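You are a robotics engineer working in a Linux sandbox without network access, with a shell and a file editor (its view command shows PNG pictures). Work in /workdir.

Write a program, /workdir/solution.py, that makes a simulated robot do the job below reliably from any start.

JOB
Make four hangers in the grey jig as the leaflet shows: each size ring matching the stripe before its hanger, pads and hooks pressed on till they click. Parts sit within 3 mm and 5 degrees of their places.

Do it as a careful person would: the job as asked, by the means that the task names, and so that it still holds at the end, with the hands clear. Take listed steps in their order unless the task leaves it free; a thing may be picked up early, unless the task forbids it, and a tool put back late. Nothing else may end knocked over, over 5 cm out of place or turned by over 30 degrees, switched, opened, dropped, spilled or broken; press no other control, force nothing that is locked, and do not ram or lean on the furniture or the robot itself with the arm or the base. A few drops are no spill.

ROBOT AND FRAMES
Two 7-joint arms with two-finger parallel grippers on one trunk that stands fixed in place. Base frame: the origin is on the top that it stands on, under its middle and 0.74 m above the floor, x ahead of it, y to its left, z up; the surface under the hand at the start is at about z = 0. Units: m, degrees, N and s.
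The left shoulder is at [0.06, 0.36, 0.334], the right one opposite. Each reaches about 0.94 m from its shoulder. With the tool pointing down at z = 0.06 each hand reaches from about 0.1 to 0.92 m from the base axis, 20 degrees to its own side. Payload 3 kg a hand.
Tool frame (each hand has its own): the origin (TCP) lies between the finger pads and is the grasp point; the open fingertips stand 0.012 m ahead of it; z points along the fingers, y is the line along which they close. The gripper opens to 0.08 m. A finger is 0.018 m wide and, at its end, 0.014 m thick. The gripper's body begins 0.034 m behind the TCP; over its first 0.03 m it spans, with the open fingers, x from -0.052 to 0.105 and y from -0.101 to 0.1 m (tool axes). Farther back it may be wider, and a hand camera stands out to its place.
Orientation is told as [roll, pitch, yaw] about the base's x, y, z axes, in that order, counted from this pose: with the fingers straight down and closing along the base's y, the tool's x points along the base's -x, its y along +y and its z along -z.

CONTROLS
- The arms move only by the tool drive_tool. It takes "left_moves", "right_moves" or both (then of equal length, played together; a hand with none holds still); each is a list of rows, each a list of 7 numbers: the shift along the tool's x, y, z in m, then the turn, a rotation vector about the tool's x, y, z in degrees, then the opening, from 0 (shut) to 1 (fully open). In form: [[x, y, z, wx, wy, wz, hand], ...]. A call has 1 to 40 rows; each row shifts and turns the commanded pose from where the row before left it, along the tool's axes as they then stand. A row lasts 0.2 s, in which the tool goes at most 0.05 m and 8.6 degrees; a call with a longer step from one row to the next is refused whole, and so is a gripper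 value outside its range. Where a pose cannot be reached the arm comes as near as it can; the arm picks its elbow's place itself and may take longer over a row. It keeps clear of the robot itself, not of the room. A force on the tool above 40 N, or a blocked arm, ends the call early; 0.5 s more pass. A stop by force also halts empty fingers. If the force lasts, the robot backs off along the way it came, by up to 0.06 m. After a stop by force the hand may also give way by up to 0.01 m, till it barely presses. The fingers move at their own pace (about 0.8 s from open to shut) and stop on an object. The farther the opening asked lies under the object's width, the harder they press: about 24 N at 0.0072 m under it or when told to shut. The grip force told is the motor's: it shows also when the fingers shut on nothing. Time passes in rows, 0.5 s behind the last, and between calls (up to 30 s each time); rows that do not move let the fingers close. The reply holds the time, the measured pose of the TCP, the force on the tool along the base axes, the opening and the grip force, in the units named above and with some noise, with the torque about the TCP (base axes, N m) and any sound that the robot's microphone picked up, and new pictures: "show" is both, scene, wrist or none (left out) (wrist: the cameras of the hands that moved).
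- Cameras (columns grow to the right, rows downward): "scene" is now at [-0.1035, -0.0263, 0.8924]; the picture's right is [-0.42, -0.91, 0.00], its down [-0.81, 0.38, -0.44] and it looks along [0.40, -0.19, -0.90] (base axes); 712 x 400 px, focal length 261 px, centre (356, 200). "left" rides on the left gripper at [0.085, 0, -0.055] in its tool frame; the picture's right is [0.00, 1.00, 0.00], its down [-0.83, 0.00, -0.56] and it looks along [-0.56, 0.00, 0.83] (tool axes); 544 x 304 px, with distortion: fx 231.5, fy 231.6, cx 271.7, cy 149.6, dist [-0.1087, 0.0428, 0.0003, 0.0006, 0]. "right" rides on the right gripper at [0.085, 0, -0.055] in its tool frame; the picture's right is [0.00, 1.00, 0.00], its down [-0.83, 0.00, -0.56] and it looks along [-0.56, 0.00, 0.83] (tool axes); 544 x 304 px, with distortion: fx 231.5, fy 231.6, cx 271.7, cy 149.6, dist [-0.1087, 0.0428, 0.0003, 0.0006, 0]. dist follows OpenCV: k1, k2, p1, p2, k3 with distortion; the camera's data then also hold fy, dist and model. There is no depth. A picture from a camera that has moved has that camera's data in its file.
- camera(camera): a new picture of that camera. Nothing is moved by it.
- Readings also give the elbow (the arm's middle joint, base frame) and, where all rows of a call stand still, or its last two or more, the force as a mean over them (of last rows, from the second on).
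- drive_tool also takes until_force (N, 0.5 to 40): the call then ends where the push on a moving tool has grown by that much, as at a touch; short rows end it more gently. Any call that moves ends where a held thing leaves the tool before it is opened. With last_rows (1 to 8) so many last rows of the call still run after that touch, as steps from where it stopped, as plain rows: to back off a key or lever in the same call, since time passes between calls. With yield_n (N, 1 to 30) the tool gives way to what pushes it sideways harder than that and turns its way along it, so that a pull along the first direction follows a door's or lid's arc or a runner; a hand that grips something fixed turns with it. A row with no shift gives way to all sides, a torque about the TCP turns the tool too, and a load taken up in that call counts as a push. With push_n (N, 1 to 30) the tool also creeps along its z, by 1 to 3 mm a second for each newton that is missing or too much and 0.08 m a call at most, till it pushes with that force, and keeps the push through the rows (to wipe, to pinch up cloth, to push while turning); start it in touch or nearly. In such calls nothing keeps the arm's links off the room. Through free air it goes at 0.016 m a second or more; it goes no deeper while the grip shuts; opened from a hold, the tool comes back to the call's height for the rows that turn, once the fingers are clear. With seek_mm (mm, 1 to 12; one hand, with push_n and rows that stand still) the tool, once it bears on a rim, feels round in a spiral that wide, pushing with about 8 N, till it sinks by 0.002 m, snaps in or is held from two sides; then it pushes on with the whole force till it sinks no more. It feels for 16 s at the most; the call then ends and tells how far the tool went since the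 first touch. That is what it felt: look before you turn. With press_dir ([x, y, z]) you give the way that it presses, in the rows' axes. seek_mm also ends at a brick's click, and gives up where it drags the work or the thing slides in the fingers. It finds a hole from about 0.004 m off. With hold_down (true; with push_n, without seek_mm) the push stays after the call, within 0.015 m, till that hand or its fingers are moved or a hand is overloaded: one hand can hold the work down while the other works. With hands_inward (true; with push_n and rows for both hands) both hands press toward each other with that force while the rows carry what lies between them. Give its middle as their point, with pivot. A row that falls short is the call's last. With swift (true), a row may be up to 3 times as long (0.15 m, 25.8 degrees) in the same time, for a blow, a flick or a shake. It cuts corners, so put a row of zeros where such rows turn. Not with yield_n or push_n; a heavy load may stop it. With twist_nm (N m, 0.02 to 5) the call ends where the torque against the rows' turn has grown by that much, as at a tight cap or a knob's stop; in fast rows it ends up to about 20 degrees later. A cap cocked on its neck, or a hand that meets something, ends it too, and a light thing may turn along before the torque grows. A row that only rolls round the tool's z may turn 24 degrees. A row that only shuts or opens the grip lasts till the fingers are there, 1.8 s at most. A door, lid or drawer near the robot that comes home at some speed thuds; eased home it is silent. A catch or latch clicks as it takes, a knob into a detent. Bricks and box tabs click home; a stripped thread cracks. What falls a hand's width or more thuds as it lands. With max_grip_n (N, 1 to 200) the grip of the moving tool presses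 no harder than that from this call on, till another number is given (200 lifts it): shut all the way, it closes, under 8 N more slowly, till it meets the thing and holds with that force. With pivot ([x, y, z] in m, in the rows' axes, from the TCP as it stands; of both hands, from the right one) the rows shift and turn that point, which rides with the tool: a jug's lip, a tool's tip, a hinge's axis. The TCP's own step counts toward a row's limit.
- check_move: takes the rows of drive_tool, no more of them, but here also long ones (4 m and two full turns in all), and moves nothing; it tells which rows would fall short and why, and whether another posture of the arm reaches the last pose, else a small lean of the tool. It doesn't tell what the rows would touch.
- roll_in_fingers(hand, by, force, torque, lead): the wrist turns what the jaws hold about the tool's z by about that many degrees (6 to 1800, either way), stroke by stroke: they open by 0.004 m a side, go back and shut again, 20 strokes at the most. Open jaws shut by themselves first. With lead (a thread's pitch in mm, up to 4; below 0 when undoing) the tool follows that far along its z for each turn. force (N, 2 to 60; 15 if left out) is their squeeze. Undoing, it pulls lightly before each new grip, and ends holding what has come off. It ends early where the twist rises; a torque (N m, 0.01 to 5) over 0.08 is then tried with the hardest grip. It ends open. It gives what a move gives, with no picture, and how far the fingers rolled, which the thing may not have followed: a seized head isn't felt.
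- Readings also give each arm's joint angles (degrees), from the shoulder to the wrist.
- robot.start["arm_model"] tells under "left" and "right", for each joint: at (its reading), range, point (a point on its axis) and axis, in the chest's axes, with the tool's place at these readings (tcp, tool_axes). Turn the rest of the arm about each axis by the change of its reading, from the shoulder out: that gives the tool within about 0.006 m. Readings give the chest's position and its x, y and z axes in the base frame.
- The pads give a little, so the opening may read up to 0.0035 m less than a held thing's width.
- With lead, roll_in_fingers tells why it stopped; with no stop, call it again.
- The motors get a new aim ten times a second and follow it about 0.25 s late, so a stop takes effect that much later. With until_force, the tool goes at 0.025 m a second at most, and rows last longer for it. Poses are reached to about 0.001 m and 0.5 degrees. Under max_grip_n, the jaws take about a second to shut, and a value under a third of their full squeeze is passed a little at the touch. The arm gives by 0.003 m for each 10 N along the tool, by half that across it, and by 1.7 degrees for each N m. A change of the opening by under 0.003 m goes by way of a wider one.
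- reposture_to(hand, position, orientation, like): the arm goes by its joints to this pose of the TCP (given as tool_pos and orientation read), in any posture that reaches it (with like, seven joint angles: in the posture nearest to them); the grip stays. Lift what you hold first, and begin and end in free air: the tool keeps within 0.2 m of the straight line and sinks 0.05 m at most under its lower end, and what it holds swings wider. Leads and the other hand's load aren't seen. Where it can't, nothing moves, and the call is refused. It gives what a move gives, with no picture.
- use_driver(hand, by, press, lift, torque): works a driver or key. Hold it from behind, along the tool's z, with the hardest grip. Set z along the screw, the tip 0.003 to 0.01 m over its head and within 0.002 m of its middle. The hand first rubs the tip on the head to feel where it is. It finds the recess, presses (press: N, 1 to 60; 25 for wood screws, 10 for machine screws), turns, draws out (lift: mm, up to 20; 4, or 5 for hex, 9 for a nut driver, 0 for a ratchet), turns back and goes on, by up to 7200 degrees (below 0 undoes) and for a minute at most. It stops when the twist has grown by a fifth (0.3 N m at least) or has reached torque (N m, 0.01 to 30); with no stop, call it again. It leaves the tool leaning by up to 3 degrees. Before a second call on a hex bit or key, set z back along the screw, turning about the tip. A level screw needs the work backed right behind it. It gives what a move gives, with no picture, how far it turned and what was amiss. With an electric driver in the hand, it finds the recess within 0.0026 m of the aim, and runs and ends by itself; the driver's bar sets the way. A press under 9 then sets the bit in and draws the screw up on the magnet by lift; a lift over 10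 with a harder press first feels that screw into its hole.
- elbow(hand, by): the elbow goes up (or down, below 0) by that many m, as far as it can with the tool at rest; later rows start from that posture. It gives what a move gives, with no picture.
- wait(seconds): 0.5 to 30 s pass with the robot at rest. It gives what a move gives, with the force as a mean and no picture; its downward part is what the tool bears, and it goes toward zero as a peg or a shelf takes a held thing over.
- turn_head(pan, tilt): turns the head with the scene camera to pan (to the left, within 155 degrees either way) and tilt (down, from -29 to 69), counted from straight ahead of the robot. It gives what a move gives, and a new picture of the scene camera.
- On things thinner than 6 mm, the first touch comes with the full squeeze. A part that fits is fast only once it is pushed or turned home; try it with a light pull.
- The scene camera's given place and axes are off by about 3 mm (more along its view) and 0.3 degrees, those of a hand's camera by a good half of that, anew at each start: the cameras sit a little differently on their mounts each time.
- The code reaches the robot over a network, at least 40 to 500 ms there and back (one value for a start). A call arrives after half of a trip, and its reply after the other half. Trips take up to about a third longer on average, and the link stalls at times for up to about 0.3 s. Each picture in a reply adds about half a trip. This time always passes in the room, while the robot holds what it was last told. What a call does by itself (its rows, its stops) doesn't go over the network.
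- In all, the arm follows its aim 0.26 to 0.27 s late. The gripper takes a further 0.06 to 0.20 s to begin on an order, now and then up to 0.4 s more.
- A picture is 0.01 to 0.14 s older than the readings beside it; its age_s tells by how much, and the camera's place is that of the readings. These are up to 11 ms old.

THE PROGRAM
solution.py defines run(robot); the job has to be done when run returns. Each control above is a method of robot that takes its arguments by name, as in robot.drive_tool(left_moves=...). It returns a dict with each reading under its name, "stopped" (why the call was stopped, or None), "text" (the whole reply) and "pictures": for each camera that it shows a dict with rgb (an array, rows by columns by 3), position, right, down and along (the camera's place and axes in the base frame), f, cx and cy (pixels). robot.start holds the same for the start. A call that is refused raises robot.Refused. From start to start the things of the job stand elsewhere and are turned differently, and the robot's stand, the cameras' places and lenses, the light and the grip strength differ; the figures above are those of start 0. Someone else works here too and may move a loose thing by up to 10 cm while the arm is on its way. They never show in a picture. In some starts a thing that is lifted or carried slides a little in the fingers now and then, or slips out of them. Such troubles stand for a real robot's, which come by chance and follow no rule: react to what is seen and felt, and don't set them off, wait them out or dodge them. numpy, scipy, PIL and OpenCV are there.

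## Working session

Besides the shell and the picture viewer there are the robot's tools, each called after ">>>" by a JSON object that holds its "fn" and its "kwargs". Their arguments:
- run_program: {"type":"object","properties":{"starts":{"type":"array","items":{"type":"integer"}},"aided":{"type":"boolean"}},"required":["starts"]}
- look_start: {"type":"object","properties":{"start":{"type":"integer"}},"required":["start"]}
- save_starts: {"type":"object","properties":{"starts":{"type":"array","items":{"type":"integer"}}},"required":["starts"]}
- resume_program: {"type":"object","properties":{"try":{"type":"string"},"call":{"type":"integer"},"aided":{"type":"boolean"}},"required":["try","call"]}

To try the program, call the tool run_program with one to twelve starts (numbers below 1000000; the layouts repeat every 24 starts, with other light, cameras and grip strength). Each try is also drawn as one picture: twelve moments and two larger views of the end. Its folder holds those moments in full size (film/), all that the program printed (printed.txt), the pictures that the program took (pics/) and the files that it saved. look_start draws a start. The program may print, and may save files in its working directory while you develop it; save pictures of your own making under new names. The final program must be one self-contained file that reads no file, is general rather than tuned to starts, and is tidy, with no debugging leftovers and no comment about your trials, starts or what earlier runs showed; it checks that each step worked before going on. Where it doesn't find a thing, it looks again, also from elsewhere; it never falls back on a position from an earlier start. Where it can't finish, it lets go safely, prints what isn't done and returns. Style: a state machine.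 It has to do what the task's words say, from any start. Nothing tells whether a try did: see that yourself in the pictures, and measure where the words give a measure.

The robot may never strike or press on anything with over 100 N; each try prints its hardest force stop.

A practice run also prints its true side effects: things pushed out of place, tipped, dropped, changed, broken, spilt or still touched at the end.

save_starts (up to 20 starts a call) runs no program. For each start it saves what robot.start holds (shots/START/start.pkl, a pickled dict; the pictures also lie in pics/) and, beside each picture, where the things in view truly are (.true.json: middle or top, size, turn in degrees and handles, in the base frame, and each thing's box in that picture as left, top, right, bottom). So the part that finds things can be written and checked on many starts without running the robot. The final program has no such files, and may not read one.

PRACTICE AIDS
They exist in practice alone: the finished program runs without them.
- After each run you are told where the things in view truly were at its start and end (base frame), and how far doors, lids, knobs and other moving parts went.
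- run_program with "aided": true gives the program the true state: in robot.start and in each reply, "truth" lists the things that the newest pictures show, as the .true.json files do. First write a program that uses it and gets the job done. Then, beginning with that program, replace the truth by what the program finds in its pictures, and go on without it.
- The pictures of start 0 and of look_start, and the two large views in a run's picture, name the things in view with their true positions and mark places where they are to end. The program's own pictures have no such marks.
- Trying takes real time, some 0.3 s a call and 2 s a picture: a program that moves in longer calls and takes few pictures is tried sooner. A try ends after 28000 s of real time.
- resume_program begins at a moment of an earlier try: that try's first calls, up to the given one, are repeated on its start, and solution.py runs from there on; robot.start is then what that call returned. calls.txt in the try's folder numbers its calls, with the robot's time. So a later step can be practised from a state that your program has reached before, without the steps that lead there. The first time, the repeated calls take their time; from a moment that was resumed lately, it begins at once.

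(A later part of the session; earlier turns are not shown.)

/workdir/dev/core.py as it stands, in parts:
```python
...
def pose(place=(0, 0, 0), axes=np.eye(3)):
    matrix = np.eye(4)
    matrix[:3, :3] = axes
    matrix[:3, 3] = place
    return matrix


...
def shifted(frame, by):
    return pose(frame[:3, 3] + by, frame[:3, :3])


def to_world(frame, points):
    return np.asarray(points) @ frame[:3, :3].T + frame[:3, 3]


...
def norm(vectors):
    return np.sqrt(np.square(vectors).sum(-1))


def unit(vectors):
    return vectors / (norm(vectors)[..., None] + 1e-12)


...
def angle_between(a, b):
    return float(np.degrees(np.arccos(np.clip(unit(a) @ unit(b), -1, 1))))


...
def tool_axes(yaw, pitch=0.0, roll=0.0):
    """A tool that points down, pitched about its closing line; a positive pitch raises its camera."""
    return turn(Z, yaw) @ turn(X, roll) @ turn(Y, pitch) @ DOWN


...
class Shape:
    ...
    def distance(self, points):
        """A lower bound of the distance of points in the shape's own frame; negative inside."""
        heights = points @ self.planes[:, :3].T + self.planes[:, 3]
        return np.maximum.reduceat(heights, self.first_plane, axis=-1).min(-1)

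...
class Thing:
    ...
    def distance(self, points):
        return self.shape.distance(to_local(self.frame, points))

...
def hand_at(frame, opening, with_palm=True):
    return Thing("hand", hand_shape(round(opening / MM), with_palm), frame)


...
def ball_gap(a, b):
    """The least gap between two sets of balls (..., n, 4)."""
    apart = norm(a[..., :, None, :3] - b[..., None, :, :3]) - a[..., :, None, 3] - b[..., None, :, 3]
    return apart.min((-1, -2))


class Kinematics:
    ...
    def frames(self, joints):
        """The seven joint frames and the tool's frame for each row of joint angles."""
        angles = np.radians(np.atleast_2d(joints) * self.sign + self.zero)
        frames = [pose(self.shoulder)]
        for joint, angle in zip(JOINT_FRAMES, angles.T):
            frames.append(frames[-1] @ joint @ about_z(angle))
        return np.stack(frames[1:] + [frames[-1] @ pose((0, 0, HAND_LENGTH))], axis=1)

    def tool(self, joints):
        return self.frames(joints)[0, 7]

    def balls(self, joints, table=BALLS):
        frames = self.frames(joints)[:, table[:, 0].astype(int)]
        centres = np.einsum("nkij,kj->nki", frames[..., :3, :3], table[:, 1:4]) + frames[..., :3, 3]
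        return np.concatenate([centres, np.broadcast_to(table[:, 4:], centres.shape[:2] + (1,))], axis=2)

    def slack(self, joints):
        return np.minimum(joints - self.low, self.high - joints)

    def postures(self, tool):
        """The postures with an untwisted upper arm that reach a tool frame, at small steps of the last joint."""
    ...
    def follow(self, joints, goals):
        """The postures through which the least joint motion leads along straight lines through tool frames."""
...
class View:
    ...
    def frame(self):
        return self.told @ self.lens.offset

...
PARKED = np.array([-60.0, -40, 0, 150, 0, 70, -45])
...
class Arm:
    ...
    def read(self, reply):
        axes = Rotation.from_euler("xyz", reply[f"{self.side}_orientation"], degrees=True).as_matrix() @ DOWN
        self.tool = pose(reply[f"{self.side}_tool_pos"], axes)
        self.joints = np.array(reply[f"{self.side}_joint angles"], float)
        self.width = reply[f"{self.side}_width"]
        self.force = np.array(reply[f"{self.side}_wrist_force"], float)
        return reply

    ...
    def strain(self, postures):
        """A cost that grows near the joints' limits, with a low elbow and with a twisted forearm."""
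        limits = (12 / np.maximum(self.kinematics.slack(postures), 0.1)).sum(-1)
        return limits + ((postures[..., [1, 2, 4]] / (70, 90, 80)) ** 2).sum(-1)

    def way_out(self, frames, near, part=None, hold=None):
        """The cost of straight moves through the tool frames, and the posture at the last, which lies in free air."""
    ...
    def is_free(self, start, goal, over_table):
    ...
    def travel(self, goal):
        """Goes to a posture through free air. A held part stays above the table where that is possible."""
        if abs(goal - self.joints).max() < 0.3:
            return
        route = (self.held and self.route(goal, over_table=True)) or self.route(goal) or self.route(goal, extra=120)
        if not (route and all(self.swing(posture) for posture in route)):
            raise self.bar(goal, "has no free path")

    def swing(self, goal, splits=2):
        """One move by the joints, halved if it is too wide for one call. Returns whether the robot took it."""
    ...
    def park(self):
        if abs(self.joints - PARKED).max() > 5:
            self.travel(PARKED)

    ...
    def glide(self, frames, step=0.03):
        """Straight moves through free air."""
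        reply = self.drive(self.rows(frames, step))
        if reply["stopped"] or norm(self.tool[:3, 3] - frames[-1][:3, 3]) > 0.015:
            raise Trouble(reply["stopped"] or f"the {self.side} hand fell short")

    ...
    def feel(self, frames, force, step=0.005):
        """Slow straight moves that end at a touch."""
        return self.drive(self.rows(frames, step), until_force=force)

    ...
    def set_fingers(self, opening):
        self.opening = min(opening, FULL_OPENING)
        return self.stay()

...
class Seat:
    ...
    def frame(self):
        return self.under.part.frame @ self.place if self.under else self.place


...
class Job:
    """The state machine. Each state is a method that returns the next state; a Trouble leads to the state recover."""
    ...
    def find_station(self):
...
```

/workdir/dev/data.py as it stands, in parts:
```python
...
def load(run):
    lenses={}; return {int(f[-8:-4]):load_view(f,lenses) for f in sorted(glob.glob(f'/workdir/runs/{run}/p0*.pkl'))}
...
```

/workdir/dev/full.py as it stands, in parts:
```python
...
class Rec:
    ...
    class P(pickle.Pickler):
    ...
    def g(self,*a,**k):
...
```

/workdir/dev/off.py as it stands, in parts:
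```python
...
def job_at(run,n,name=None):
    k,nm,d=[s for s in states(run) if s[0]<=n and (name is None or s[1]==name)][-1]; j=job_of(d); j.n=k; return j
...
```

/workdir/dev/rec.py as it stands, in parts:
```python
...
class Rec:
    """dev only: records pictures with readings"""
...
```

>>> {"fn": "run_program", "kwargs": {"starts": [5,9], "aided": true}}

```text
start 5: the program ran to its end; ended at 120 s after 240 calls; force stops 0; side effects: none; picture: runs/015_start5/film.png
truly, at the start (base frame, m): white hanger body middle [0.302, 0.345, 0.051], turned -90.0 degrees; yellow size ring middle [0.487, 0.355, 0.01], turned -90.0 degrees; white hanger body middle [0.346, 0.345, 0.051], turned -90.0 degrees; white hanger body middle [0.39, 0.345, 0.051], turned -90.0 degrees; white hanger body middle [0.434, 0.345, 0.051], turned -90.0 degrees; blue size ring middle [0.243, 0.243, 0.014], turned 93.0 degrees; grey shoulder pad middle [0.359, -0.193, 0.017], turned 66.0 degrees; grey shoulder pad middle [0.281, -0.475, 0.009], turned 37.0 degrees; black swivel hook middle [0.083, -0.04, 0.035], turned 130.0 degrees; grey shoulder pad middle [0.25, -0.338, 0.017], turned -3.0 degrees; grey shoulder pad middle [0.15, -0.164, 0.009], turned 52.0 degrees; black swivel hook middle [0.467, -0.233, 0.035], turned -28.0 degrees; grey shoulder pad middle [0.35, -0.323, 0.017], turned -10.0 degrees; black swivel hook middle [0.425, -0.476, 0.035], turned -53.0 degrees; grey shoulder pad middle [0.338, -0.384, 0.017], turned -110.0 degrees; grey shoulder pad middle [0.202, -0.259, 0.012], turned 66.0 degrees
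truly, at the end (base frame, m): white hanger body middle [0.302, 0.345, 0.051], turned -90.0 degrees; yellow size ring middle [0.487, 0.355, 0.01], turned -90.0 degrees; white hanger body middle [0.346, 0.345, 0.051], turned -90.0 degrees; red size ring middle [0.176, 0.392, 0.006], turned -160.0 degrees; white hanger body middle [0.39, 0.345, 0.051], turned -90.0 degrees; green size ring middle [0.181, -0.028, 0.006], turned -37.0 degrees; white hanger body middle [0.434, 0.345, 0.051], turned -90.0 degrees; blue size ring middle [0.243, 0.243, 0.014], turned 93.0 degrees; grey shoulder pad middle [0.359, -0.193, 0.017], turned 66.0 degrees; grey shoulder pad middle [0.281, -0.475, 0.009], turned 37.0 degrees; black swivel hook middle [0.083, -0.04, 0.035], turned 130.0 degrees; grey shoulder pad middle [0.25, -0.338, 0.017], turned -3.0 degrees; grey shoulder pad middle [0.15, -0.164, 0.009], turned 52.0 degrees; black swivel hook middle [0.467, -0.233, 0.035], turned -28.0 degrees; grey shoulder pad middle [0.185, -0.441, 0.009], turned 158.0 degrees; grey shoulder pad middle [0.35, -0.323, 0.017], turned -10.0 degrees
230

start 9: the program ran to its end; ended at 60 s after 290 calls; force stops 0; side effects: none; picture: runs/015_start9/film.png
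truly, at the start (base frame, m): white hanger body middle [0.302, 0.345, 0.051], turned -90.0 degrees; white hanger body middle [0.346, 0.345, 0.051], turned -90.0 degrees; white hanger body middle [0.39, 0.345, 0.051], turned -90.0 degrees; green size ring middle [0.214, 0.231, 0.011], turned -114.0 degrees; white hanger body middle [0.434, 0.345, 0.051], turned -90.0 degrees; grey shoulder pad middle [0.156, 0.033, 0.009], turned -173.0 degrees; grey shoulder pad middle [0.253, -0.487, 0.009], turned 102.0 degrees; black swivel hook middle [0.454, -0.282, 0.035], turned 57.0 degrees; grey shoulder pad middle [0.47, -0.22, 0.009], turned -144.0 degrees; grey shoulder pad middle [0.259, -0.315, 0.017], turned 180.0 degrees; black swivel hook middle [0.461, -0.443, 0.035], turned 29.0 degrees; grey shoulder pad middle [0.415, -0.138, 0.017], turned -35.0 degrees; grey shoulder pad middle [0.345, -0.481, 0.009], turned 31.0 degrees; black swivel hook middle [0.175, -0.161, 0.035], turned -25.0 degrees; grey shoulder pad middle [0.241, -0.217, 0.017], turned 137.0 degrees; grey shoulder pad middle [0.316, -0.312, 0.017], turned 151.0 degrees
truly, at the end (base frame, m): white hanger body middle [0.302, 0.345, 0.051], turned -90.0 degrees; yellow size ring middle [0.132, 0.129, 0.006], turned 105.0 degrees; white hanger body middle [0.346, 0.345, 0.051], turned -90.0 degrees; red size ring middle [0.212, 0.307, 0.011], turned -159.0 degrees; white hanger body middle [0.39, 0.345, 0.051], turned -90.0 degrees; green size ring middle [0.214, 0.231, 0.011], turned -114.0 degrees; white hanger body middle [0.434, 0.345, 0.051], turned -90.0 degrees; blue size ring middle [0.227, 0.495, 0.006], turned 69.0 degrees; grey shoulder pad middle [0.156, 0.033, 0.009], turned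 -173.0 degrees; grey shoulder pad middle [0.253, -0.487, 0.009], turned 102.0 degrees; grey shoulder pad middle [0.47, -0.22, 0.009], turned -144.0 degrees; grey shoulder pad middle [0.259, -0.315, 0.017], turned 180.0 degrees; grey shoulder pad middle [0.415, -0.138, 0.017], turned -35.0 degrees; grey shoulder pad middle [0.345, -0.481, 0.009], turned 31.0 degrees; black swivel hook middle [0.175, -0.161, 0.035], turned -25.0 degrees; grey shoulder pad middle [0.241, -0.217, 0.017], turned 137.0 degrees
280
```

```bash
cd /workdir/dev && cat > a4.py <<'E'
from off import *
from collections import Counter
j=job_at('014_start0',100); D=[]; C=Counter()
for f in glob.glob('/workdir/runs/015*/keep.pkl'):
    for side,q,F,txt in pickle.load(open(f,'rb')):
        m=re.match(r'row ([\d, ]+) \(row (\d): ([^;]*); short by ([\d.]+) m and ([\d.]+)',txt or '')
        C[m and (m[2],m[3])]+=1
        if m and m[2]=='2':
            d=unit(F[0][:3,3]-F[1][:3,3]); T=shifted(F[1],d*float(m[4])); a=j.robot.arms[side]; P=a.kinematics.follow(q,[F[0],T])
            k=int(np.argmin([norm((F[1][:3,3]-mm.frame[:3,3])[:2]) for mm in j.world.mounts]))
            D.append((side,m[3],T,None if P is None else P[-1],k,float(m[4])))
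print(C); pickle.dump(D,open('/tmp/keep.pkl','wb'))
for why in {d[1] for d in D}:
  for grp in('post','own','other'):
    S=[d for d in D if d[1]==why and ('post' if d[4]==0 else 'own' if (d[4]==1)==(d[0]=='left') else 'other')==grp and d[3] is not None]
    if not S: continue
    G=[]
    for side,_,T,q,k,sh in S:
        a=j.robot.arms[side]; B=a.kinematics.balls(q)[0]; m=j.world.mounts[k]; g=m.distance(B[10:,:3])-B[10:,3]
        h=hand_at(T,.08); dd=m.distance(to_world(T,h.shape.points))
        G.append((round(g.min()*1000),int(g.argmin()+10),round(dd.min()*1000)))
    G=np.array(G); print(why,grp,len(S),'ballgap pct',np.percentile(G[:,0],[0,10,25,50,75,90,100]),'hand',np.percentile(G[:,2],[0,10,25,50,75,90,100]))
    if len(S)>20: print({int(b):np.sort(G[G[:,1]==b,0]).tolist() for b in np.unique(G[:,1])})
E
export OMP_NUM_THREADS=1 OPENBLAS_NUM_THREADS=1; python a4.py
```

```text
Counter({('2', "the arm would meet the robot's body"): 347, None: 53, ('2', 'the arm would meet the other arm'): 46, ('2', 'joint 4 at its end (1 is at the shoulder)'): 39, ('2', 'joint 2, 4 at its end (1 is at the shoulder)'): 12, ('1', 'the arm would meet the other arm'): 9, ('2', 'joint 4, 7 at its end (1 is at the shoulder)'): 2, ('2', 'joint 6 at its end (1 is at the shoulder)'): 1, ('1', "the arm would meet the robot's body"): 1})
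the arm would meet the other arm other 46 ballgap pct [  0.   23.5  39.   49.   63.   77.  141. ] hand [  7.    30.    42.5   49.    82.75 106.   142.  ]
{14: [60, 63, 63, 68, 72, 73, 92], 15: [141], 16: [20, 35, 54, 67, 76], 19: [42, 54], 20: [58], 21: [0, 13, 44, 59], 22: [63, 67, 78, 80, 83], 23: [31, 44], 24: [38, 49], 33: [1, 15, 27, 34, 39, 47, 48, 49, 63], 34: [39, 47, 48, 58], 35: [42, 59], 36: [36], 39: [45]}
joint 6 at its end (1 is at the shoulder) post 1 ballgap pct [-28. -28. -28. -28. -28. -28. -28.] hand [-16. -16. -16. -16. -16. -16. -16.]
the arm would meet the robot's body post 203 ballgap pct [-51. -36. -31. -23. -14.  -5.  28.] hand [-24.  -22.  -20.  -13.   -5.5  -0.2  34. ]
{14: [-48, -41, -32, -31, -31, -25, -21, -19, -9, -7, -4], 16: [-26, -24, -16, -15, -14, 0], 18: [-33, -16, -14], 19: [-33, -28], 20: [-50, -6], 21: [-35, -31, -27, -27, -26, -24, -19, -19, -13, -12, -11, -11, -10, -5, -2, -1, 4, 24], 22: [-37, -36, -36, -36, -36, -36, -36, -35, -31, -31, -30, -26, -25, -19, -18, -4, -3], 23: [-37, -21, -20, -19, -17, -12, -11, -9, -9, -9, -8, -4, 3, 9], 24: [-43, -43, -37, -36, -36, -36, -36, -34, -33, -32, -31, -23, -23, -22, -19, -17, -9, 5], 25: [-34, -34, -29, -25, -24, -23, -21, -21, -21, -19], 26: [-39, -35, -35, -32, -29], 27: [-29, -29, -29, -29, -26, -16], 29: [-31, -29, -29, -17, -13], 30: [-35, -23], 31: [-34, -33, -33, -29, -29, -27, -26, -26, -21, -19, -14, -11], 32: [-36, -35, -32, -30, -23], 33: [-49, -34, -34, -34, -27, -27, -26, -26, -22, -22, -12, -11, -11, -6, -4, -2, -1, 24], 34: [-51, -42, -33, -33, -32, -28, -24, -23, -23, -23, -22, -22, -11], 35: [-23, -23, -23, -22, -22, -22, -22, -19, -19, -15, -15, -5, -1, 4], 36: [-23, -23, -20, -18], 37: [-23, -19, -17, -5, 28], 38: [-23, -14, -11], 39: [-22, -22, -19, -18, -16, -14,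 -14, -13, -12, -11]}
the arm would meet the robot's body own 97 ballgap pct [ 5.  17.6 26.  31.  37.  45.2 68. ] hand [ 6.  23.6 29.  33.  41.  49.8 92. ]
{13: [35, 40, 43], 14: [10, 14, 16, 18, 27, 59], 15: [59, 66, 67, 67, 68], 21: [11, 24, 25, 25, 32, 34, 36, 36, 37, 37, 37, 39, 41], 23: [16, 23, 23, 24, 25, 26, 26, 27, 28, 29, 30, 30, 31, 31, 31, 31, 33, 33, 34, 35, 38, 63], 24: [27, 31, 41], 33: [5, 26, 26, 27, 27, 28, 28, 29, 30, 31, 32, 37, 38, 40, 43, 47], 35: [15, 17, 19, 24, 29, 33, 34, 37, 37, 39, 44, 56], 39: [11, 17, 20, 22, 23, 28, 28, 30, 30, 34, 35, 37, 37, 37, 38, 42, 47]}
the arm would meet the robot's body other 47 ballgap pct [14.  24.6 28.5 33.  37.  41.8 68. ] hand [ 14.   26.6  31.   37.   41.   45.  103. ]
{16: [14, 19, 28, 68], 19: [24, 26, 34], 21: [36, 36, 37, 40, 40, 43, 43], 22: [30, 38], 23: [16, 27, 27, 29, 30, 30, 31, 31, 33, 34, 35, 35, 35, 36, 37], 24: [32, 32], 33: [28, 28, 30, 31, 37, 43], 34: [38], 35: [31, 44], 39: [24, 25, 34, 39, 41]}
joint 2, 4 at its end (1 is at the shoulder) own 12 ballgap pct [ 5.   22.2  26.25 39.5  51.   58.2  64.  ] hand [12.   24.4  29.5  44.5  61.75 66.7  71.  ]
joint 4 at its end (1 is at the shoulder) post 1 ballgap pct [50. 50. 50. 50. 50. 50. 50.] hand [68. 68. 68. 68. 68. 68. 68.]
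joint 4 at its end (1 is at the shoulder) own 38 ballgap pct [18.   24.   35.25 44.5  62.   70.3  90.  ] hand [ 23.    33.4   44.25  54.    69.    80.8  100.  ]
{12: [71], 13: [24, 25, 32, 41, 46], 14: [24, 35], 15: [60, 62, 69, 77], 21: [18, 23, 45, 51, 53, 64], 23: [41, 43, 46, 50, 66, 67], 33: [38, 39, 40, 52, 90], 35: [24, 29, 33, 36, 62], 39: [44, 44, 70, 74]}
joint 4, 7 at its end (1 is at the shoulder) own 2 ballgap pct [35.   38.9  44.75 54.5  64.25 70.1  74.  ] hand [39.  44.2 52.  65.  78.  85.8 91. ]
```

```bash
cd /workdir/dev && cat > a5.py <<'E'
from off import *
j=job_at('014_start0',100); D=pickle.load(open('/tmp/keep.pkl','rb'))
ims=[]
for grp in('post','col'):
    A=np.zeros((400,300,3),np.uint8); B=np.zeros((400,400,3),np.uint8)
    for side,why,T,q,k,sh in D:
        if (k==0)!=(grp=='post') or q is None: continue
        m=j.world.mounts[k]; h=hand_at(T,.08); P=to_world(T,h.shape.points)-m.frame[:3,3]
        bs=j.robot.arms[side].kinematics.balls(q)[0,10:19]
        for b in bs:
            c=(b[:3]-m.frame[:3,3])*1000; cv2.circle(A,(int(norm(c[:2])),int(399-c[2])),int(b[3]*1000),(110,60,0),1)
        for p in P*1000:
            r=norm(p[:2])
            if r<299 and 0<=p[2]<399: A[int(399-p[2]),int(r)]=(255,255,255)
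            if abs(p[:2]).max()<199: B[int(200-p[0]),int(200-p[1])]=(0,255,255) if p[2]<60 else (0,0,255) if p[2]<130 else (255,160,0)
    for p in m.shape.points*1000:
        if p[2]<399 and p[0]>-1: cv2.circle(A,(int(norm(p[:2])),int(399-p[2])),1,(0,255,0))
        if p[2]<399: cv2.circle(B,(int(200-p[1]),int(200-p[0])),1,(0,255,0))
    ims+=[A,B]
cv2.imwrite('/workdir/v/a.png',np.hstack(ims))
E
export OMP_NUM_THREADS=1 OPENBLAS_NUM_THREADS=1; python a5.py
```

```text
(no output)
```

View /workdir/v/a.png

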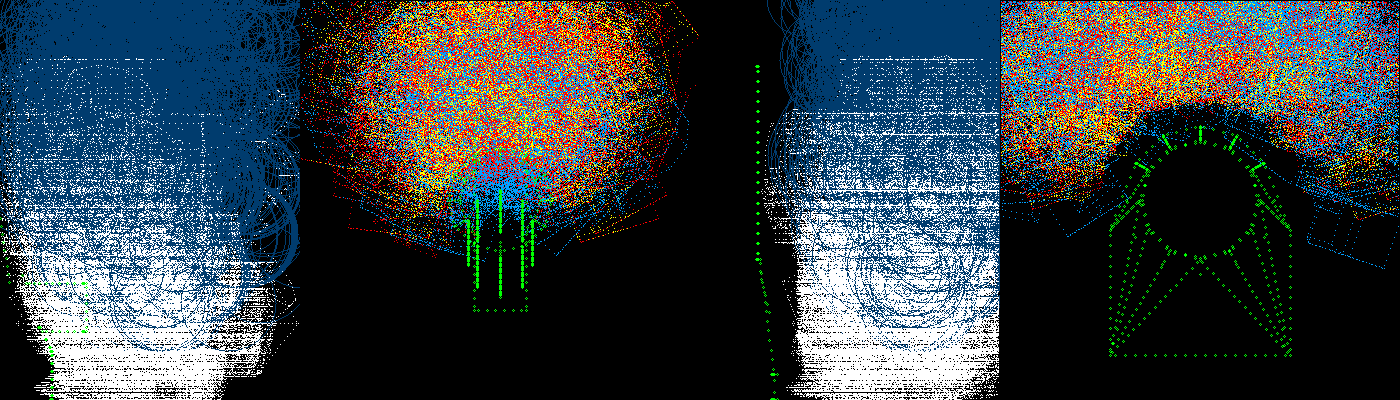

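```bash
cd /workdir/dev && cat > a3.py <<'E'
from off import *
R=pickle.load(open('/tmp/sw.pkl','rb')); j=job_at('014_start0',100)
BASE=np.array([(0,0,-.07,0,.06),(0,0,-.04,-.08,.06),(0,0,0,-.1,.058),(0,0,0,-.17,.058),(1,0,0,.07,.06),(1,0,0,0,.06),(1,0,-.07,.04,.058),(1,0,-.14,0,.06)])
out=[]
for run,k,s,q0,q1,ref,held in R:
    a=j.robot.arms[s]; K=a.kinematics; P=np.linspace(q0,q1,40); B=K.balls(P); U=K.balls(P,BASE)
    g=[ball_gap(U,B[:,i]).min() for i in(slice(10,12),slice(12,14),slice(14,15),slice(15,19),slice(19,None))]
    g+=[min((m.distance(B[:,18:,:3])-B[:,18:,3]).min() for m in j.world.mounts[1:]),ball_gap(B,a.other.kinematics.balls(PARKED)).min()]
    out.append((ref,run,k,np.round(np.array(g)*1000).astype(int)))
for ref in(True,False):
    S=sorted([o for o in out if o[0]==ref and not(o[1]=='t3' and 186<o[2]<217)],key=lambda o:o[3].min()); print('REF' if ref else 'OK',len(S))
    print(' '.join(f"{o[1]}:{o[2]}{o[3].tolist()}" for o in (S[-14:] if ref else S[:14])))
E
export OMP_NUM_THREADS=1 OPENBLAS_NUM_THREADS=1; python a3.py; grep -E "^(20[89]|21[0-2]) " ../runs/014_start0/log.txt | cut -c1-150
```

```text
REF 29
t3:183[95, 69, 92, 78, 44, 71, 346] t3:185[84, 52, 71, 90, 58, 72, 432] t3:217[96, 89, 123, 90, 58, 72, 432] t3:219[96, 91, 124, 90, 58, 72, 432] t3:221[96, 85, 116, 90, 58, 72, 432] t3:223[75, 62, 81, 90, 58, 72, 432] t3:225[74, 62, 80, 90, 58, 72, 432] t3:227[94, 78, 105, 90, 58, 72, 432] t1:48[79, 127, 115, 59, 83, 133, 440] t3:153[100, 132, 155, 144, 63, 62, 63] t1:597[120, 211, 248, 134, 104, 91, 79] t1:525[105, 202, 206, 97, 103, 127, 136] t0:228[117, 162, 203, 207, 160, 144, 201] t0:211[124, 125, 140, 177, 230, 217, 282]
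OK 214
t3:172[75, 62, 82, 48, 14, 22, 399] t3:173[77, 96, 105, 48, 14, 22, 416] t0:431[91, 137, 127, 15, 34, 35, 483] t0:360[87, 32, 50, 16, 31, 35, 439] t1:638[58, 16, 24, 64, 103, 121, 356] t0:578[93, 139, 130, 18, 42, 43, 441] t1:541[160, 221, 304, 311, 362, 19, 44] t0:419[100, 153, 146, 34, 20, 56, 279] t0:602[69, 84, 88, 93, 21, 44, 312] t0:603[69, 84, 88, 93, 21, 44, 135] t1:732[64, 23, 42, 35, 23, 31, 429] t0:458[83, 102, 112, 97, 24, 60, 296] t0:459[83, 102, 112, 97, 24, 60, 296] t0:472[87, 126, 116, 69, 24, 47, 335]
208 drive r  299.9 [0.2836, -0.6941, 0.0996] [-0.1, -0.1, -0.6] [0.0, 0.2, -0.3] 0.0206  
209 camer r        {'taken': ''}
210 repos r  304.5 [0.3225, -0.1477, 0.3685] [-0.2, -0.2, -119.2] [0.4, 0.8, 0.2] 0.0206  
211 reposture_to REFUSED it found no way there; nothing moved
212 camer r        {'taken': ''}
```

```bash
cd /workdir && cat > dev/e7.py <<'E'
def run(robot):
    np.set_printoptions(precision=0,suppress=True,linewidth=200)
    robot=Rec(robot); job=Job(robot); job.find_station(); L,R=job.arms
    for a in job.arms: a.park()
    def sw(a,q,tag):
        q=np.array(q,float); ok=a.swing(q,0); print(tag,'ok' if ok else 'REF',(a.joints-q) if ok and abs(a.joints-q).max()>3 else '',end=' | '); return ok
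    def up(a,q,d): return a.kinematics.follow(np.array(q,float),[shifted(a.kinematics.tool(np.array(q,float)),d*Z)])[-1]
    def case(a,q0,q1,name):
        q0,q1=np.array(q0,float),np.array(q1,float); print('\n',name,end=': ')
        try: a.travel(q0)
        except Trouble as e: print('start',e); return
        print((a.joints-q0),end=' ')
        if sw(a,q1,'full'): sw(a,q0,'back'); return
        for d in(.03,.1):
            if sw(a,up(a,q1,d),f'goal+{d}'): sw(a,q1,'down'); sw(a,q0,'back'); return
        for f in(.25,.5,.75,1): sw(a,q0+f*(q1-q0),f)
    A=[-58,-8,6,162,-150,-25,-101]; B=[-70,0,0,159,-9,32,-16]; C=[39,-40,0,150,0,70,-202]; D=[-17,16,56,150,-33,25,-202]
    case(R,A,B,'A empty'); case(R,C,D,'C empty')
    T=pose((.332,-.374,.023),tool_axes(63)); c,q=R.way_out([shifted(T,.13*Z)],R.joints); R.travel(q); R.set_fingers(.04); R.feel([T],4); R.set_fingers(0); print('w',R.width); R.glide([shifted(T,.13*Z)])
    case(R,C,D,'C held'); case(R,A,B,'A held')
E
cat dev/core.py dev/rec.py dev/e7.py > solution.py
```

```text
(no output)
```

>>> {"fn": "run_program", "kwargs": {"starts": [3], "aided": true}}

```text
start 3: the program crashed; ended at 38 s after 12 calls; force stops 0; side effects: none; picture: runs/016_start3/film.png
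truly, at the start (base frame, m): white hanger body middle [0.302, 0.145, 0.051], turned -90.0 degrees; yellow size ring middle [0.468, 0.157, 0.014], turned -86.0 degrees; white hanger body middle [0.346, 0.145, 0.051], turned -90.0 degrees; red size ring middle [0.194, 0.067, 0.006], turned -67.0 degrees; white hanger body middle [0.39, 0.145, 0.051], turned -90.0 degrees; green size ring middle [0.182, -0.123, 0.006], turned 152.0 degrees; white hanger body middle [0.434, 0.145, 0.051], turned -90.0 degrees; blue size ring middle [0.144, 0.146, 0.006], turned -22.0 degrees; grey shoulder pad middle [0.303, -0.534, 0.017], turned -179.0 degrees; grey shoulder pad middle [0.143, -0.21, 0.009], turned 139.0 degrees; black swivel hook middle [0.277, -0.645, 0.006], turned 160.0 degrees; grey shoulder pad middle [0.332, -0.374, 0.017], turned 63.0 degrees; black swivel hook middle [0.484, -0.575, 0.035], turned 89.0 degrees; grey shoulder pad middle [0.447, -0.439, 0.015], turned 130.0 degrees; black swivel hook middle [0.33, -0.487, 0.043], turned 92.0 degrees; black swivel hook middle [0.434, -0.569, 0.043], turned 44.0 degrees
truly, at the end (base frame, m): white hanger body middle [0.302, 0.145, 0.051], turned -90.0 degrees; yellow size ring middle [0.468, 0.157, 0.014], turned -86.0 degrees; white hanger body middle [0.346, 0.145, 0.051], turned -90.0 degrees; red size ring middle [0.194, 0.067, 0.006], turned -67.0 degrees; white hanger body middle [0.39, 0.145, 0.051], turned -90.0 degrees; green size ring middle [0.182, -0.123, 0.006], turned 152.0 degrees; white hanger body middle [0.434, 0.145, 0.051], turned -90.0 degrees; blue size ring middle [0.144, 0.146, 0.006], turned -22.0 degrees; grey shoulder pad middle [0.303, -0.534, 0.017], turned -179.0 degrees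; grey shoulder pad middle [0.143, -0.21, 0.009], turned 139.0 degrees; black swivel hook middle [0.277, -0.645, 0.006], turned 160.0 degrees; grey shoulder pad middle [0.332, -0.374, 0.017], turned 63.0 degrees; grey shoulder pad middle [0.137, -0.585, 0.009], turned -158.0 degrees; black swivel hook middle [0.484, -0.575, 0.035], turned 89.0 degrees; grey shoulder pad middle [0.447, -0.439, 0.015], turned 130.0 degrees; grey shoulder pad middle [0.165, -0.49, 0.009], turned 4.0 degrees

 A empty: [ 2. -0. -1. -0. -1.  0.  1.] full ok [ 10.   0. -10.  -0.   0.   0.   0.] | back ok  | 
 C empty: [ 1.  0. -1.  0. -1.  0.  1.] full ok  | back ok  | Traceback (most recent call last):
  File "<frozen runpy>", line 203, in _run_module_as_main
  File "<frozen runpy>", line 88, in _run_code
  File "solution.py", line 1907, in run
    T=pose((.332,-.374,.023),tool_axes(63)); c,q=R.way_out([shifted(T,.13*Z)],R.joints); R.travel(q); R.set_fingers(.04); R.feel([T],4); R.set_fingers(0); print('w',R.width); R.glide([shifted(T,.13*Z)])
                                                                                         ~~~~~~~~^^^
  File "solution.py", line 1193, in travel
    if abs(goal - self.joints).max() < 0.3:
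           ~~~~~^~~~~~~~~~~~~
TypeError: unsupported operand type(s) for -: 'NoneType' and 'float'
```

```bash
cd /workdir && python - <<'E'
s=open('dev/e7.py').read()
s=s.replace("    case(R,A,B,'A empty'); case(R,C,D,'C empty')\n","    job.world.room.pop()\n")
s+="""    case(R,[78,-13,-51,172,-65,22,-63],[62,-7,-10,144,-32,40,-137],'647 held')
"""
s=s.replace("        for d in(.03,.1):","        for d in(.03,.07,.12):")
open('dev/e7.py','w').write(s)
E
cat dev/core.py dev/rec.py dev/e7.py > solution.py
```

```text
(no output)
```

>>> {"fn": "run_program", "kwargs": {"starts": [3], "aided": true}}

```text
start 3: the program crashed; ended at 12 s after 4 calls; force stops 0; side effects: none; picture: runs/017_start3/film.png
truly, at the start (base frame, m): white hanger body middle [0.302, 0.145, 0.051], turned -90.0 degrees; yellow size ring middle [0.468, 0.157, 0.014], turned -86.0 degrees; white hanger body middle [0.346, 0.145, 0.051], turned -90.0 degrees; red size ring middle [0.194, 0.067, 0.006], turned -67.0 degrees; white hanger body middle [0.39, 0.145, 0.051], turned -90.0 degrees; green size ring middle [0.182, -0.123, 0.006], turned 152.0 degrees; white hanger body middle [0.434, 0.145, 0.051], turned -90.0 degrees; blue size ring middle [0.144, 0.146, 0.006], turned -22.0 degrees; grey shoulder pad middle [0.303, -0.534, 0.017], turned -179.0 degrees; grey shoulder pad middle [0.143, -0.21, 0.009], turned 139.0 degrees; black swivel hook middle [0.277, -0.645, 0.006], turned 160.0 degrees; grey shoulder pad middle [0.332, -0.374, 0.017], turned 63.0 degrees; black swivel hook middle [0.484, -0.575, 0.035], turned 89.0 degrees; grey shoulder pad middle [0.447, -0.439, 0.015], turned 130.0 degrees; black swivel hook middle [0.33, -0.487, 0.043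], turned 92.0 degrees; black swivel hook middle [0.434, -0.569, 0.043], turned 44.0 degrees
truly, at the end (base frame, m): white hanger body middle [0.302, 0.145, 0.051], turned -90.0 degrees; yellow size ring middle [0.468, 0.157, 0.014], turned -86.0 degrees; white hanger body middle [0.346, 0.145, 0.051], turned -90.0 degrees; red size ring middle [0.194, 0.067, 0.006], turned -67.0 degrees; white hanger body middle [0.39, 0.145, 0.051], turned -90.0 degrees; green size ring middle [0.182, -0.123, 0.006], turned 152.0 degrees; white hanger body middle [0.434, 0.145, 0.051], turned -90.0 degrees; blue size ring middle [0.144, 0.146, 0.006], turned -22.0 degrees; grey shoulder pad middle [0.303, -0.534, 0.017], turned -179.0 degrees; grey shoulder pad middle [0.143, -0.21, 0.009], turned 139.0 degrees; black swivel hook middle [0.277, -0.645, 0.006], turned 160.0 degrees; grey shoulder pad middle [0.332, -0.374, 0.017], turned 63.0 degrees; grey shoulder pad middle [0.137, -0.585, 0.009], turned -158.0 degrees; black swivel hook middle [0.484, -0.575, 0.035], turned 89.0 degrees; grey shoulder pad middle [0.447, -0.439, 0.015], turned 130.0 degrees; grey shoulder pad middle [0.165, -0.49, 0.009], turned 4.0 degrees
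Traceback (most recent call last):
  File "solution.py", line 1907, in run
    T=pose((.332,-.374,.023),tool_axes(63)); c,q=R.way_out([shifted(T,.13*Z)],R.joints); R.travel(q); R.set_fingers(.04); R.feel([T],4); R.set_fingers(0); print('w',R.width); R.glide([shifted(T,.13*Z)])
                                                                                         ~~~~~~~~^^^
  File "solution.py", line 1193, in travel
    if abs(goal - self.joints).max() < 0.3:
           ~~~~~^~~~~~~~~~~~~
TypeError: unsupported operand type(s) for -: 'NoneType' and 'float'
```

```bash
cd /workdir/dev && python - <<'E'
from off import *
j=job_at('014_start3',100); R=j.arms[1]
for p,y in(((.332,-.374,.023),63),((.303,-.534,.023),1),((.263,-.481,.023),22),((.447,-.439,.022),130)):
  for yaw in(y,y-180):
    for h in(.09,.13): print(p,yaw,h,R.way_out([shifted(pose(p,tool_axes(yaw)),h*Z)],PARKED))
E
```

```text
(0.332, -0.374, 0.023) 63 0.09 (np.float64(9.195607183920556), array([  55.042,   16.   ,  -67.424,  150.293, -146.495,  -27.456,   75.   ]))
(0.332, -0.374, 0.023) 63 0.13 (inf, None)
(0.332, -0.374, 0.023) -117 0.09 (np.float64(9.009778740938815), array([-60.794,  15.946,  67.29 , 150.272, 146.623, -27.43 , -27.   ]))
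(0.332, -0.374, 0.023) -117 0.13 (inf, None)
(0.303, -0.534, 0.023) 1 0.09 (inf, None)
(0.303, -0.534, 0.023) 1 0.13 (np.float64(5.507149195923004), array([-89.359, -44.834,  69.407, 169.189,  60.291,  49.454, -77.   ]))
(0.303, -0.534, 0.023) -179 0.09 (inf, None)
(0.303, -0.534, 0.023) -179 0.13 (np.float64(6.38932132604407), array([  15.11 ,  -40.446,  -65.664,  169.781,  -56.039,   45.452, -179.   ]))
(0.263, -0.481, 0.023) 22 0.09 (np.float64(9.010835714118912), array([  43.547,   15.581,  -85.843,  157.807, -142.235,  -25.941,   81.   ]))
(0.263, -0.481, 0.023) 22 0.13 (np.float64(15.781534659995607), array([-106.12 ,  -11.507,   67.816,  155.192, -158.933,  -30.922,  101.   ]))
(0.263, -0.481, 0.023) -158 0.09 (np.float64(8.804137149525614), array([  43.547,   15.581,  -85.843,  157.807, -142.235,  -25.941,  -99.   ]))
(0.263, -0.481, 0.023) -158 0.13 (np.float64(15.12766273367466), array([ 44.217, -11.335, -67.626, 155.156, 159.256, -30.871, -27.   ]))
(0.447, -0.439, 0.022) 130 0.09 (np.float64(2.2842501632348604), array([ -20.982,    1.66 ,    9.292,  157.251,   -0.744,   21.113, -141.   ]))
(0.447, -0.439, 0.022) 130 0.13 (np.float64(2.2450754637474066), array([  -8.116,   -5.743,   -3.554,  157.134,   -0.743,   28.601, -141.   ]))
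(0.447, -0.439, 0.022) -50 0.09 (np.float64(2.157779574999565), array([-20.982,   1.66 ,   9.292, 157.251,  -0.744,  21.113,  39.   ]))
(0.447, -0.439, 0.022) -50 0.13 (np.float64(2.118604875512112), array([ -8.116,  -5.743,  -3.554, 157.134,  -0.743,  28.601,  39.   ]))
```

```bash
cd /workdir && sed -i 's/pose((.332,-.374,.023),tool_axes(63))/pose((.447,-.439,.024),tool_axes(-50))/' dev/e7.py; cat dev/core.py dev/rec.py dev/e7.py > solution.py
```

```text
(no output)
```

>>> {"fn": "run_program", "kwargs": {"starts": [3], "aided": true}}

```text
start 3: the program crashed; ended at 34 s after 12 calls; force stops 0; side effects: coat pad20 is still touched; picture: runs/018_start3/film.png
truly, at the start (base frame, m): white hanger body middle [0.302, 0.145, 0.051], turned -90.0 degrees; yellow size ring middle [0.468, 0.157, 0.014], turned -86.0 degrees; white hanger body middle [0.346, 0.145, 0.051], turned -90.0 degrees; red size ring middle [0.194, 0.067, 0.006], turned -67.0 degrees; white hanger body middle [0.39, 0.145, 0.051], turned -90.0 degrees; green size ring middle [0.182, -0.123, 0.006], turned 152.0 degrees; white hanger body middle [0.434, 0.145, 0.051], turned -90.0 degrees; blue size ring middle [0.144, 0.146, 0.006], turned -22.0 degrees; grey shoulder pad middle [0.303, -0.534, 0.017], turned -179.0 degrees; grey shoulder pad middle [0.143, -0.21, 0.009], turned 139.0 degrees; black swivel hook middle [0.277, -0.645, 0.006], turned 160.0 degrees; grey shoulder pad middle [0.332, -0.374, 0.017], turned 63.0 degrees; black swivel hook middle [0.484, -0.575, 0.035], turned 89.0 degrees; grey shoulder pad middle [0.447, -0.439, 0.015], turned 130.0 degrees; black swivel hook middle [0.33, -0.487, 0.043], turned 92.0 degrees; black swivel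 hook middle [0.434, -0.569, 0.043], turned 44.0 degrees
truly, at the end (base frame, m): white hanger body middle [0.302, 0.145, 0.051], turned -90.0 degrees; yellow size ring middle [0.468, 0.157, 0.014], turned -86.0 degrees; white hanger body middle [0.346, 0.145, 0.051], turned -90.0 degrees; red size ring middle [0.194, 0.067, 0.006], turned -67.0 degrees; white hanger body middle [0.39, 0.145, 0.051], turned -90.0 degrees; green size ring middle [0.182, -0.123, 0.006], turned 152.0 degrees; white hanger body middle [0.434, 0.145, 0.051], turned -90.0 degrees; blue size ring middle [0.144, 0.146, 0.006], turned -22.0 degrees; grey shoulder pad middle [0.303, -0.534, 0.017], turned -179.0 degrees; grey shoulder pad middle [0.143, -0.21, 0.009], turned 139.0 degrees; black swivel hook middle [0.277, -0.645, 0.006], turned 160.0 degrees; grey shoulder pad middle [0.332, -0.374, 0.017], turned 63.0 degrees; black swivel hook middle [0.484, -0.575, 0.035], turned 89.0 degrees; grey shoulder pad middle [0.321, -0.149, 0.359], turned 60.0 degrees; grey shoulder pad middle [0.165, -0.49, 0.009], turned 4.0 degrees; black swivel hook middle [0.33, -0.487, 0.043], turned 92.0 degrees
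w 0.0205

 C held: [ 1. -0. -1.  0. -1.  0.  1.] full REF  | goal+0.03 REF  | Traceback (most recent call last):
  File "<frozen runpy>", line 203, in _run_module_as_main
  File "<frozen runpy>", line 88, in _run_code
  File "solution.py", line 1908, in run
    case(R,C,D,'C held'); case(R,A,B,'A held')
    ~~~~^^^^^^^^^^^^^^^^
  File "solution.py", line 1903, in case
    if sw(a,up(a,q1,d),f'goal+{d}'): sw(a,q1,'down'); sw(a,q0,'back'); return
            ~~^^^^^^^^
  File "solution.py", line 1895, in up
    def up(a,q,d): return a.kinematics.follow(np.array(q,float),[shifted(a.kinematics.tool(np.array(q,float)),d*Z)])[-1]
                          ~~~~~~~~~~~~~~~~~~~~~~~~~~~~~~~~~~~~~~~~~~~~~~~~~~~~~~~~~~~~~~~~~~~~~~~~~~~~~~~~~~~~~~~~~~^^^^
TypeError: 'NoneType' object is not subscriptable
```

```bash
cd /workdir/dev && cat > a3.py <<'E'
from off import *
R=pickle.load(open('/tmp/sw.pkl','rb')); j=job_at('014_start0',100)
out=[]
for run,k,s,q0,q1,ref,held in R:
    if not held: continue
    K=j.robot.arms[s].kinematics; F=K.frames(np.linspace(q0,q1,40))[:,7]; up=F[:,2,:3]
    a=np.array([angle_between(u,up[0]) for u in up]); b=np.array([angle_between(u,up[-1]) for u in up]); t=np.array([angle_between(u,-Z) for u in up])
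    lin=max(angle_between(u,v) for u,v in zip(up,np.linspace(up[0],up[-1],40)))
    out.append((ref,[round(x) for x in(t.max()-t[[0,-1]].max(),a.max()-a[-1],((a+b-a[-1])/2).max(),lin)]))
print('REF',sorted(o[1] for o in out if o[0])); print('OK',sorted((o[1] for o in out if not o[0]),key=lambda o:-o[3])[:14])
E
python a3.py
```

```text
REF [[0, 0, 3, 11], [1, 0, 2, 5], [2, 0, 1, 8], [2, 26, 26, 26], [2, 26, 26, 26], [2, 26, 26, 26], [7, 6, 7, 7], [7, 7, 7, 7], [8, 8, 8, 9], [9, 9, 9, 9], [9, 9, 9, 10], [9, 16, 17, 17], [10, 10, 11, 11], [10, 11, 11, 11], [10, 11, 11, 11], [10, 11, 11, 12], [11, 13, 14, 14], [11, 14, 14, 14], [11, 16, 19, 24], [11, 17, 19, 25], [12, 14, 14, 15], [12, 18, 18, 18], [12, 18, 18, 18], [12, 23, 23, 23], [12, 23, 23, 24], [12, 28, 28, 29], [13, 23, 23, 23], [13, 29, 29, 29], [14, 29, 29, 29], [15, 15, 15, 15], [18, 18, 18, 18]]
OK [[0, 0, 29, 54], [0, 0, 13, 38], [0, 0, 10, 25], [0, 0, 10, 19], [0, 0, 6, 18], [0, 0, 2, 13], [0, 12, 13, 13], [0, 3, 3, 11], [0, 0, 4, 10], [0, 0, 3, 9], [0, 0, 3, 9], [0, 0, 1, 9], [3, 0, 3, 9], [0, 0, 1, 8]]
```

```bash
cd /workdir/dev && cat >> a3.py <<'E'
for i in(0,1): print('OK',sorted((o[1] for o in out if not o[0]),key=lambda o:-o[i])[:8])
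E
sed -i 's/out.append((ref,\[round(x) for x in(\(.*\))\]))/out.append((ref,[round(x) for x in(\1,k)]))/' a3.py; python a3.py | cut -c1-260
```

```text
REF [[0, 0, 3, 11, 741], [1, 0, 2, 5, 647], [2, 0, 1, 8, 525], [2, 26, 26, 26, 743], [2, 26, 26, 26, 745], [2, 26, 26, 26, 747], [7, 6, 7, 7, 195], [7, 7, 7, 7, 197], [8, 8, 8, 9, 205], [9, 9, 9, 9, 209], [9, 9, 9, 10, 207], [9, 16, 17, 17, 183], [10, 10, 11, 
OK [[0, 0, 29, 54, 304], [0, 0, 13, 38, 498], [0, 0, 10, 25, 527], [0, 0, 10, 19, 166], [0, 0, 6, 18, 684], [0, 0, 2, 13, 165], [0, 12, 13, 13, 599], [0, 3, 3, 11, 303], [0, 0, 4, 10, 649], [0, 0, 3, 9, 264], [0, 0, 3, 9, 265], [0, 0, 1, 9, 330], [3, 0, 3, 9, 
OK [[3, 0, 3, 9, 390], [2, 0, 2, 3, 185], [2, 2, 2, 2, 210], [2, 3, 3, 5, 492], [1, 1, 1, 1, 263], [1, 0, 2, 4, 559], [1, 1, 1, 1, 274], [1, 0, 1, 2, 352]]
OK [[0, 12, 13, 13, 599], [2, 3, 3, 5, 492], [0, 3, 3, 11, 303], [2, 2, 2, 2, 210], [0, 1, 2, 4, 214], [1, 1, 1, 1, 263], [1, 1, 1, 1, 274], [0, 1, 1, 1, 362]]
```

```bash
cd /workdir && cat > dev/e8.py <<'E'
def run(robot):
    robot=Rec(robot); rng=np.random.default_rng(int(robot.start['pictures']['scene']['rgb'].sum())); job=Job(robot); job.find_station(); L,R=job.arms
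    for a in job.arms: a.park()
    cl=job.world.room.pop()
    T=pose((.447,-.439,.024),tool_axes(-50)); c,q=R.way_out([shifted(T,.15*Z)],R.joints); R.travel(q); R.set_fingers(.04); R.feel([T],4); R.set_fingers(0); R.glide([shifted(T,.15*Z)])
    job.world.room.append(cl); out=[]; t0=_time.time(); empty=False
    while _time.time()-t0<480:
        if _time.time()-t0>340 and not empty:
            empty=True
            with suppress(Trouble): R.travel(q); R.feel([T],3); R.set_fingers(.04); R.glide([shifted(T,.15*Z)])
        P=R.kinematics.postures(pose((rng.uniform(.08,.45),rng.uniform(-.65,.25),rng.uniform(.13,.22)),tool_axes(rng.uniform(0,360),rng.choice([0,0,0,12,-12,24,-24,35,50]))))
        if not len(P): continue
        g=P[rng.integers(len(P))]
        if R.kinematics.slack(g).min()<2 or R.strain(g)>12 or not R.is_free(R.joints,g,False): continue
        pl=R.kinematics.frames(np.linspace(R.joints,g,20))[:,7,:3,3]
        if norm(pl-np.linspace(pl[0],pl[-1],20)).max()>.17 or pl[:,2].min()<pl[[0,-1],2].min()-.04: continue
        q0=R.joints; w=R.width; ok=R.swing(g,0); out.append((q0,g,R.joints,ok,.015<w<.025))
        pickle.dump(out,open('sw.pkl','wb'))
    print(len(out))
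E
cat dev/core.py dev/rec.py dev/e8.py > solution.py
```

```text
(no output)
```

>>> {"fn": "run_program", "kwargs": {"starts": [3,27], "aided": true}}

```text
start 3: the program ran to its end; ended at 767 s after 184 calls; force stops 0; side effects: none; picture: runs/019_start3/film.png
truly, at the start (base frame, m): white hanger body middle [0.302, 0.145, 0.051], turned -90.0 degrees; yellow size ring middle [0.468, 0.157, 0.014], turned -86.0 degrees; white hanger body middle [0.346, 0.145, 0.051], turned -90.0 degrees; red size ring middle [0.194, 0.067, 0.006], turned -67.0 degrees; white hanger body middle [0.39, 0.145, 0.051], turned -90.0 degrees; green size ring middle [0.182, -0.123, 0.006], turned 152.0 degrees; white hanger body middle [0.434, 0.145, 0.051], turned -90.0 degrees; blue size ring middle [0.144, 0.146, 0.006], turned -22.0 degrees; grey shoulder pad middle [0.303, -0.534, 0.017], turned -179.0 degrees; grey shoulder pad middle [0.143, -0.21, 0.009], turned 139.0 degrees; black swivel hook middle [0.277, -0.645, 0.006], turned 160.0 degrees; grey shoulder pad middle [0.332, -0.374, 0.017], turned 63.0 degrees; black swivel hook middle [0.484, -0.575, 0.035], turned 89.0 degrees; grey shoulder pad middle [0.447, -0.439, 0.015], turned 130.0 degrees; black swivel hook middle [0.33, -0.487, 0.043], turned 92.0 degrees; black swivel hook middle [0.434, -0.569, 0.043], turned 44.0 degrees
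truly, at the end (base frame, m): white hanger body middle [0.302, 0.145, 0.051], turned -90.0 degrees; yellow size ring middle [0.468, 0.157, 0.014], turned -86.0 degrees; white hanger body middle [0.346, 0.145, 0.051], turned -90.0 degrees; red size ring middle [0.194, 0.067, 0.006], turned -67.0 degrees; white hanger body middle [0.39, 0.145, 0.051], turned -90.0 degrees; green size ring middle [0.182, -0.123, 0.006], turned 152.0 degrees; white hanger body middle [0.434, 0.145, 0.051], turned -90.0 degrees; blue size ring middle [0.144, 0.146, 0.006], turned -22.0 degrees; grey shoulder pad middle [0.303, -0.534, 0.017], turned -179.0 degrees; grey shoulder pad middle [0.143, -0.21, 0.009], turned 139.0 degrees; grey shoulder pad middle [0.332, -0.374, 0.017], turned 63.0 degrees; grey shoulder pad middle [0.137, -0.585, 0.009], turned -158.0 degrees; black swivel hook middle [0.484, -0.575, 0.035], turned 89.0 degrees; grey shoulder pad middle [0.448, -0.439, 0.015], turned 129.0 degrees; grey shoulder pad middle [0.165, -0.49, 0.009], turned 4.0 degrees; black swivel hook middle [0.33, -0.487, 0.043], turned 92.0 degrees
171

start 27: the program crashed; ended at 214 s after 60 calls; force stops 0; side effects: none; picture: runs/019_start27/film.png
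truly, at the start (base frame, m): white hanger body middle [0.302, 0.145, 0.051], turned -90.0 degrees; yellow size ring middle [0.468, 0.157, 0.014], turned -86.0 degrees; white hanger body middle [0.346, 0.145, 0.051], turned -90.0 degrees; white hanger body middle [0.39, 0.145, 0.051], turned -90.0 degrees; green size ring middle [0.182, -0.123, 0.006], turned 152.0 degrees; white hanger body middle [0.434, 0.145, 0.051], turned -90.0 degrees; blue size ring middle [0.144, 0.146, 0.006], turned -22.0 degrees; grey shoulder pad middle [0.303, -0.534, 0.017], turned -179.0 degrees; grey shoulder pad middle [0.143, -0.21, 0.009], turned 139.0 degrees; black swivel hook middle [0.277, -0.645, 0.006], turned 160.0 degrees; grey shoulder pad middle [0.332, -0.374, 0.017], turned 63.0 degrees; black swivel hook middle [0.484, -0.575, 0.035], turned 89.0 degrees; grey shoulder pad middle [0.447, -0.439, 0.015], turned 130.0 degrees; black swivel hook middle [0.33, -0.487, 0.043], turned 92.0 degrees; black swivel hook middle [0.434, -0.569, 0.043], turned 44.0 degrees; hanger leaflet middle [0.585, -0.16, 0.133], turned -90.0 degrees
truly, at the end (base frame, m): white hanger body middle [0.302, 0.145, 0.051], turned -90.0 degrees; yellow size ring middle [0.468, 0.157, 0.014], turned -86.0 degrees; white hanger body middle [0.346, 0.145, 0.051], turned -90.0 degrees; white hanger body middle [0.39, 0.145, 0.051], turned -90.0 degrees; green size ring middle [0.182, -0.123, 0.006], turned 152.0 degrees; white hanger body middle [0.434, 0.145, 0.051], turned -90.0 degrees; blue size ring middle [0.144, 0.146, 0.006], turned -22.0 degrees; grey shoulder pad middle [0.303, -0.534, 0.017], turned -179.0 degrees; grey shoulder pad middle [0.143, -0.21, 0.009], turned 139.0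 degrees; black swivel hook middle [0.277, -0.645, 0.006], turned 160.0 degrees; grey shoulder pad middle [0.332, -0.374, 0.017], turned 63.0 degrees; black swivel hook middle [0.484, -0.575, 0.035], turned 89.0 degrees; grey shoulder pad middle [0.346, -0.119, 0.021], turned 162.0 degrees; grey shoulder pad middle [0.165, -0.49, 0.009], turned 4.0 degrees; black swivel hook middle [0.33, -0.487, 0.043], turned 92.0 degrees; grey shoulder pad middle [0.215, -0.563, 0.016], turned 29.0 degrees
Traceback (most recent call last):
  File "solution.py", line 1905, in run
    q0=R.joints; w=R.width; ok=R.swing(g,0); out.append((q0,g,R.joints,ok,.015<w<.025))
                               ~~~~~~~^^^^^
  File "solution.py", line 1213, in swing
    raise self.bar(goal, f"was stopped: {reply['stopped']}")
<run_path>.Trouble: the right arm was stopped: stopped (right hand): the held thing left the tool; the commanded pose is now the measured one
```

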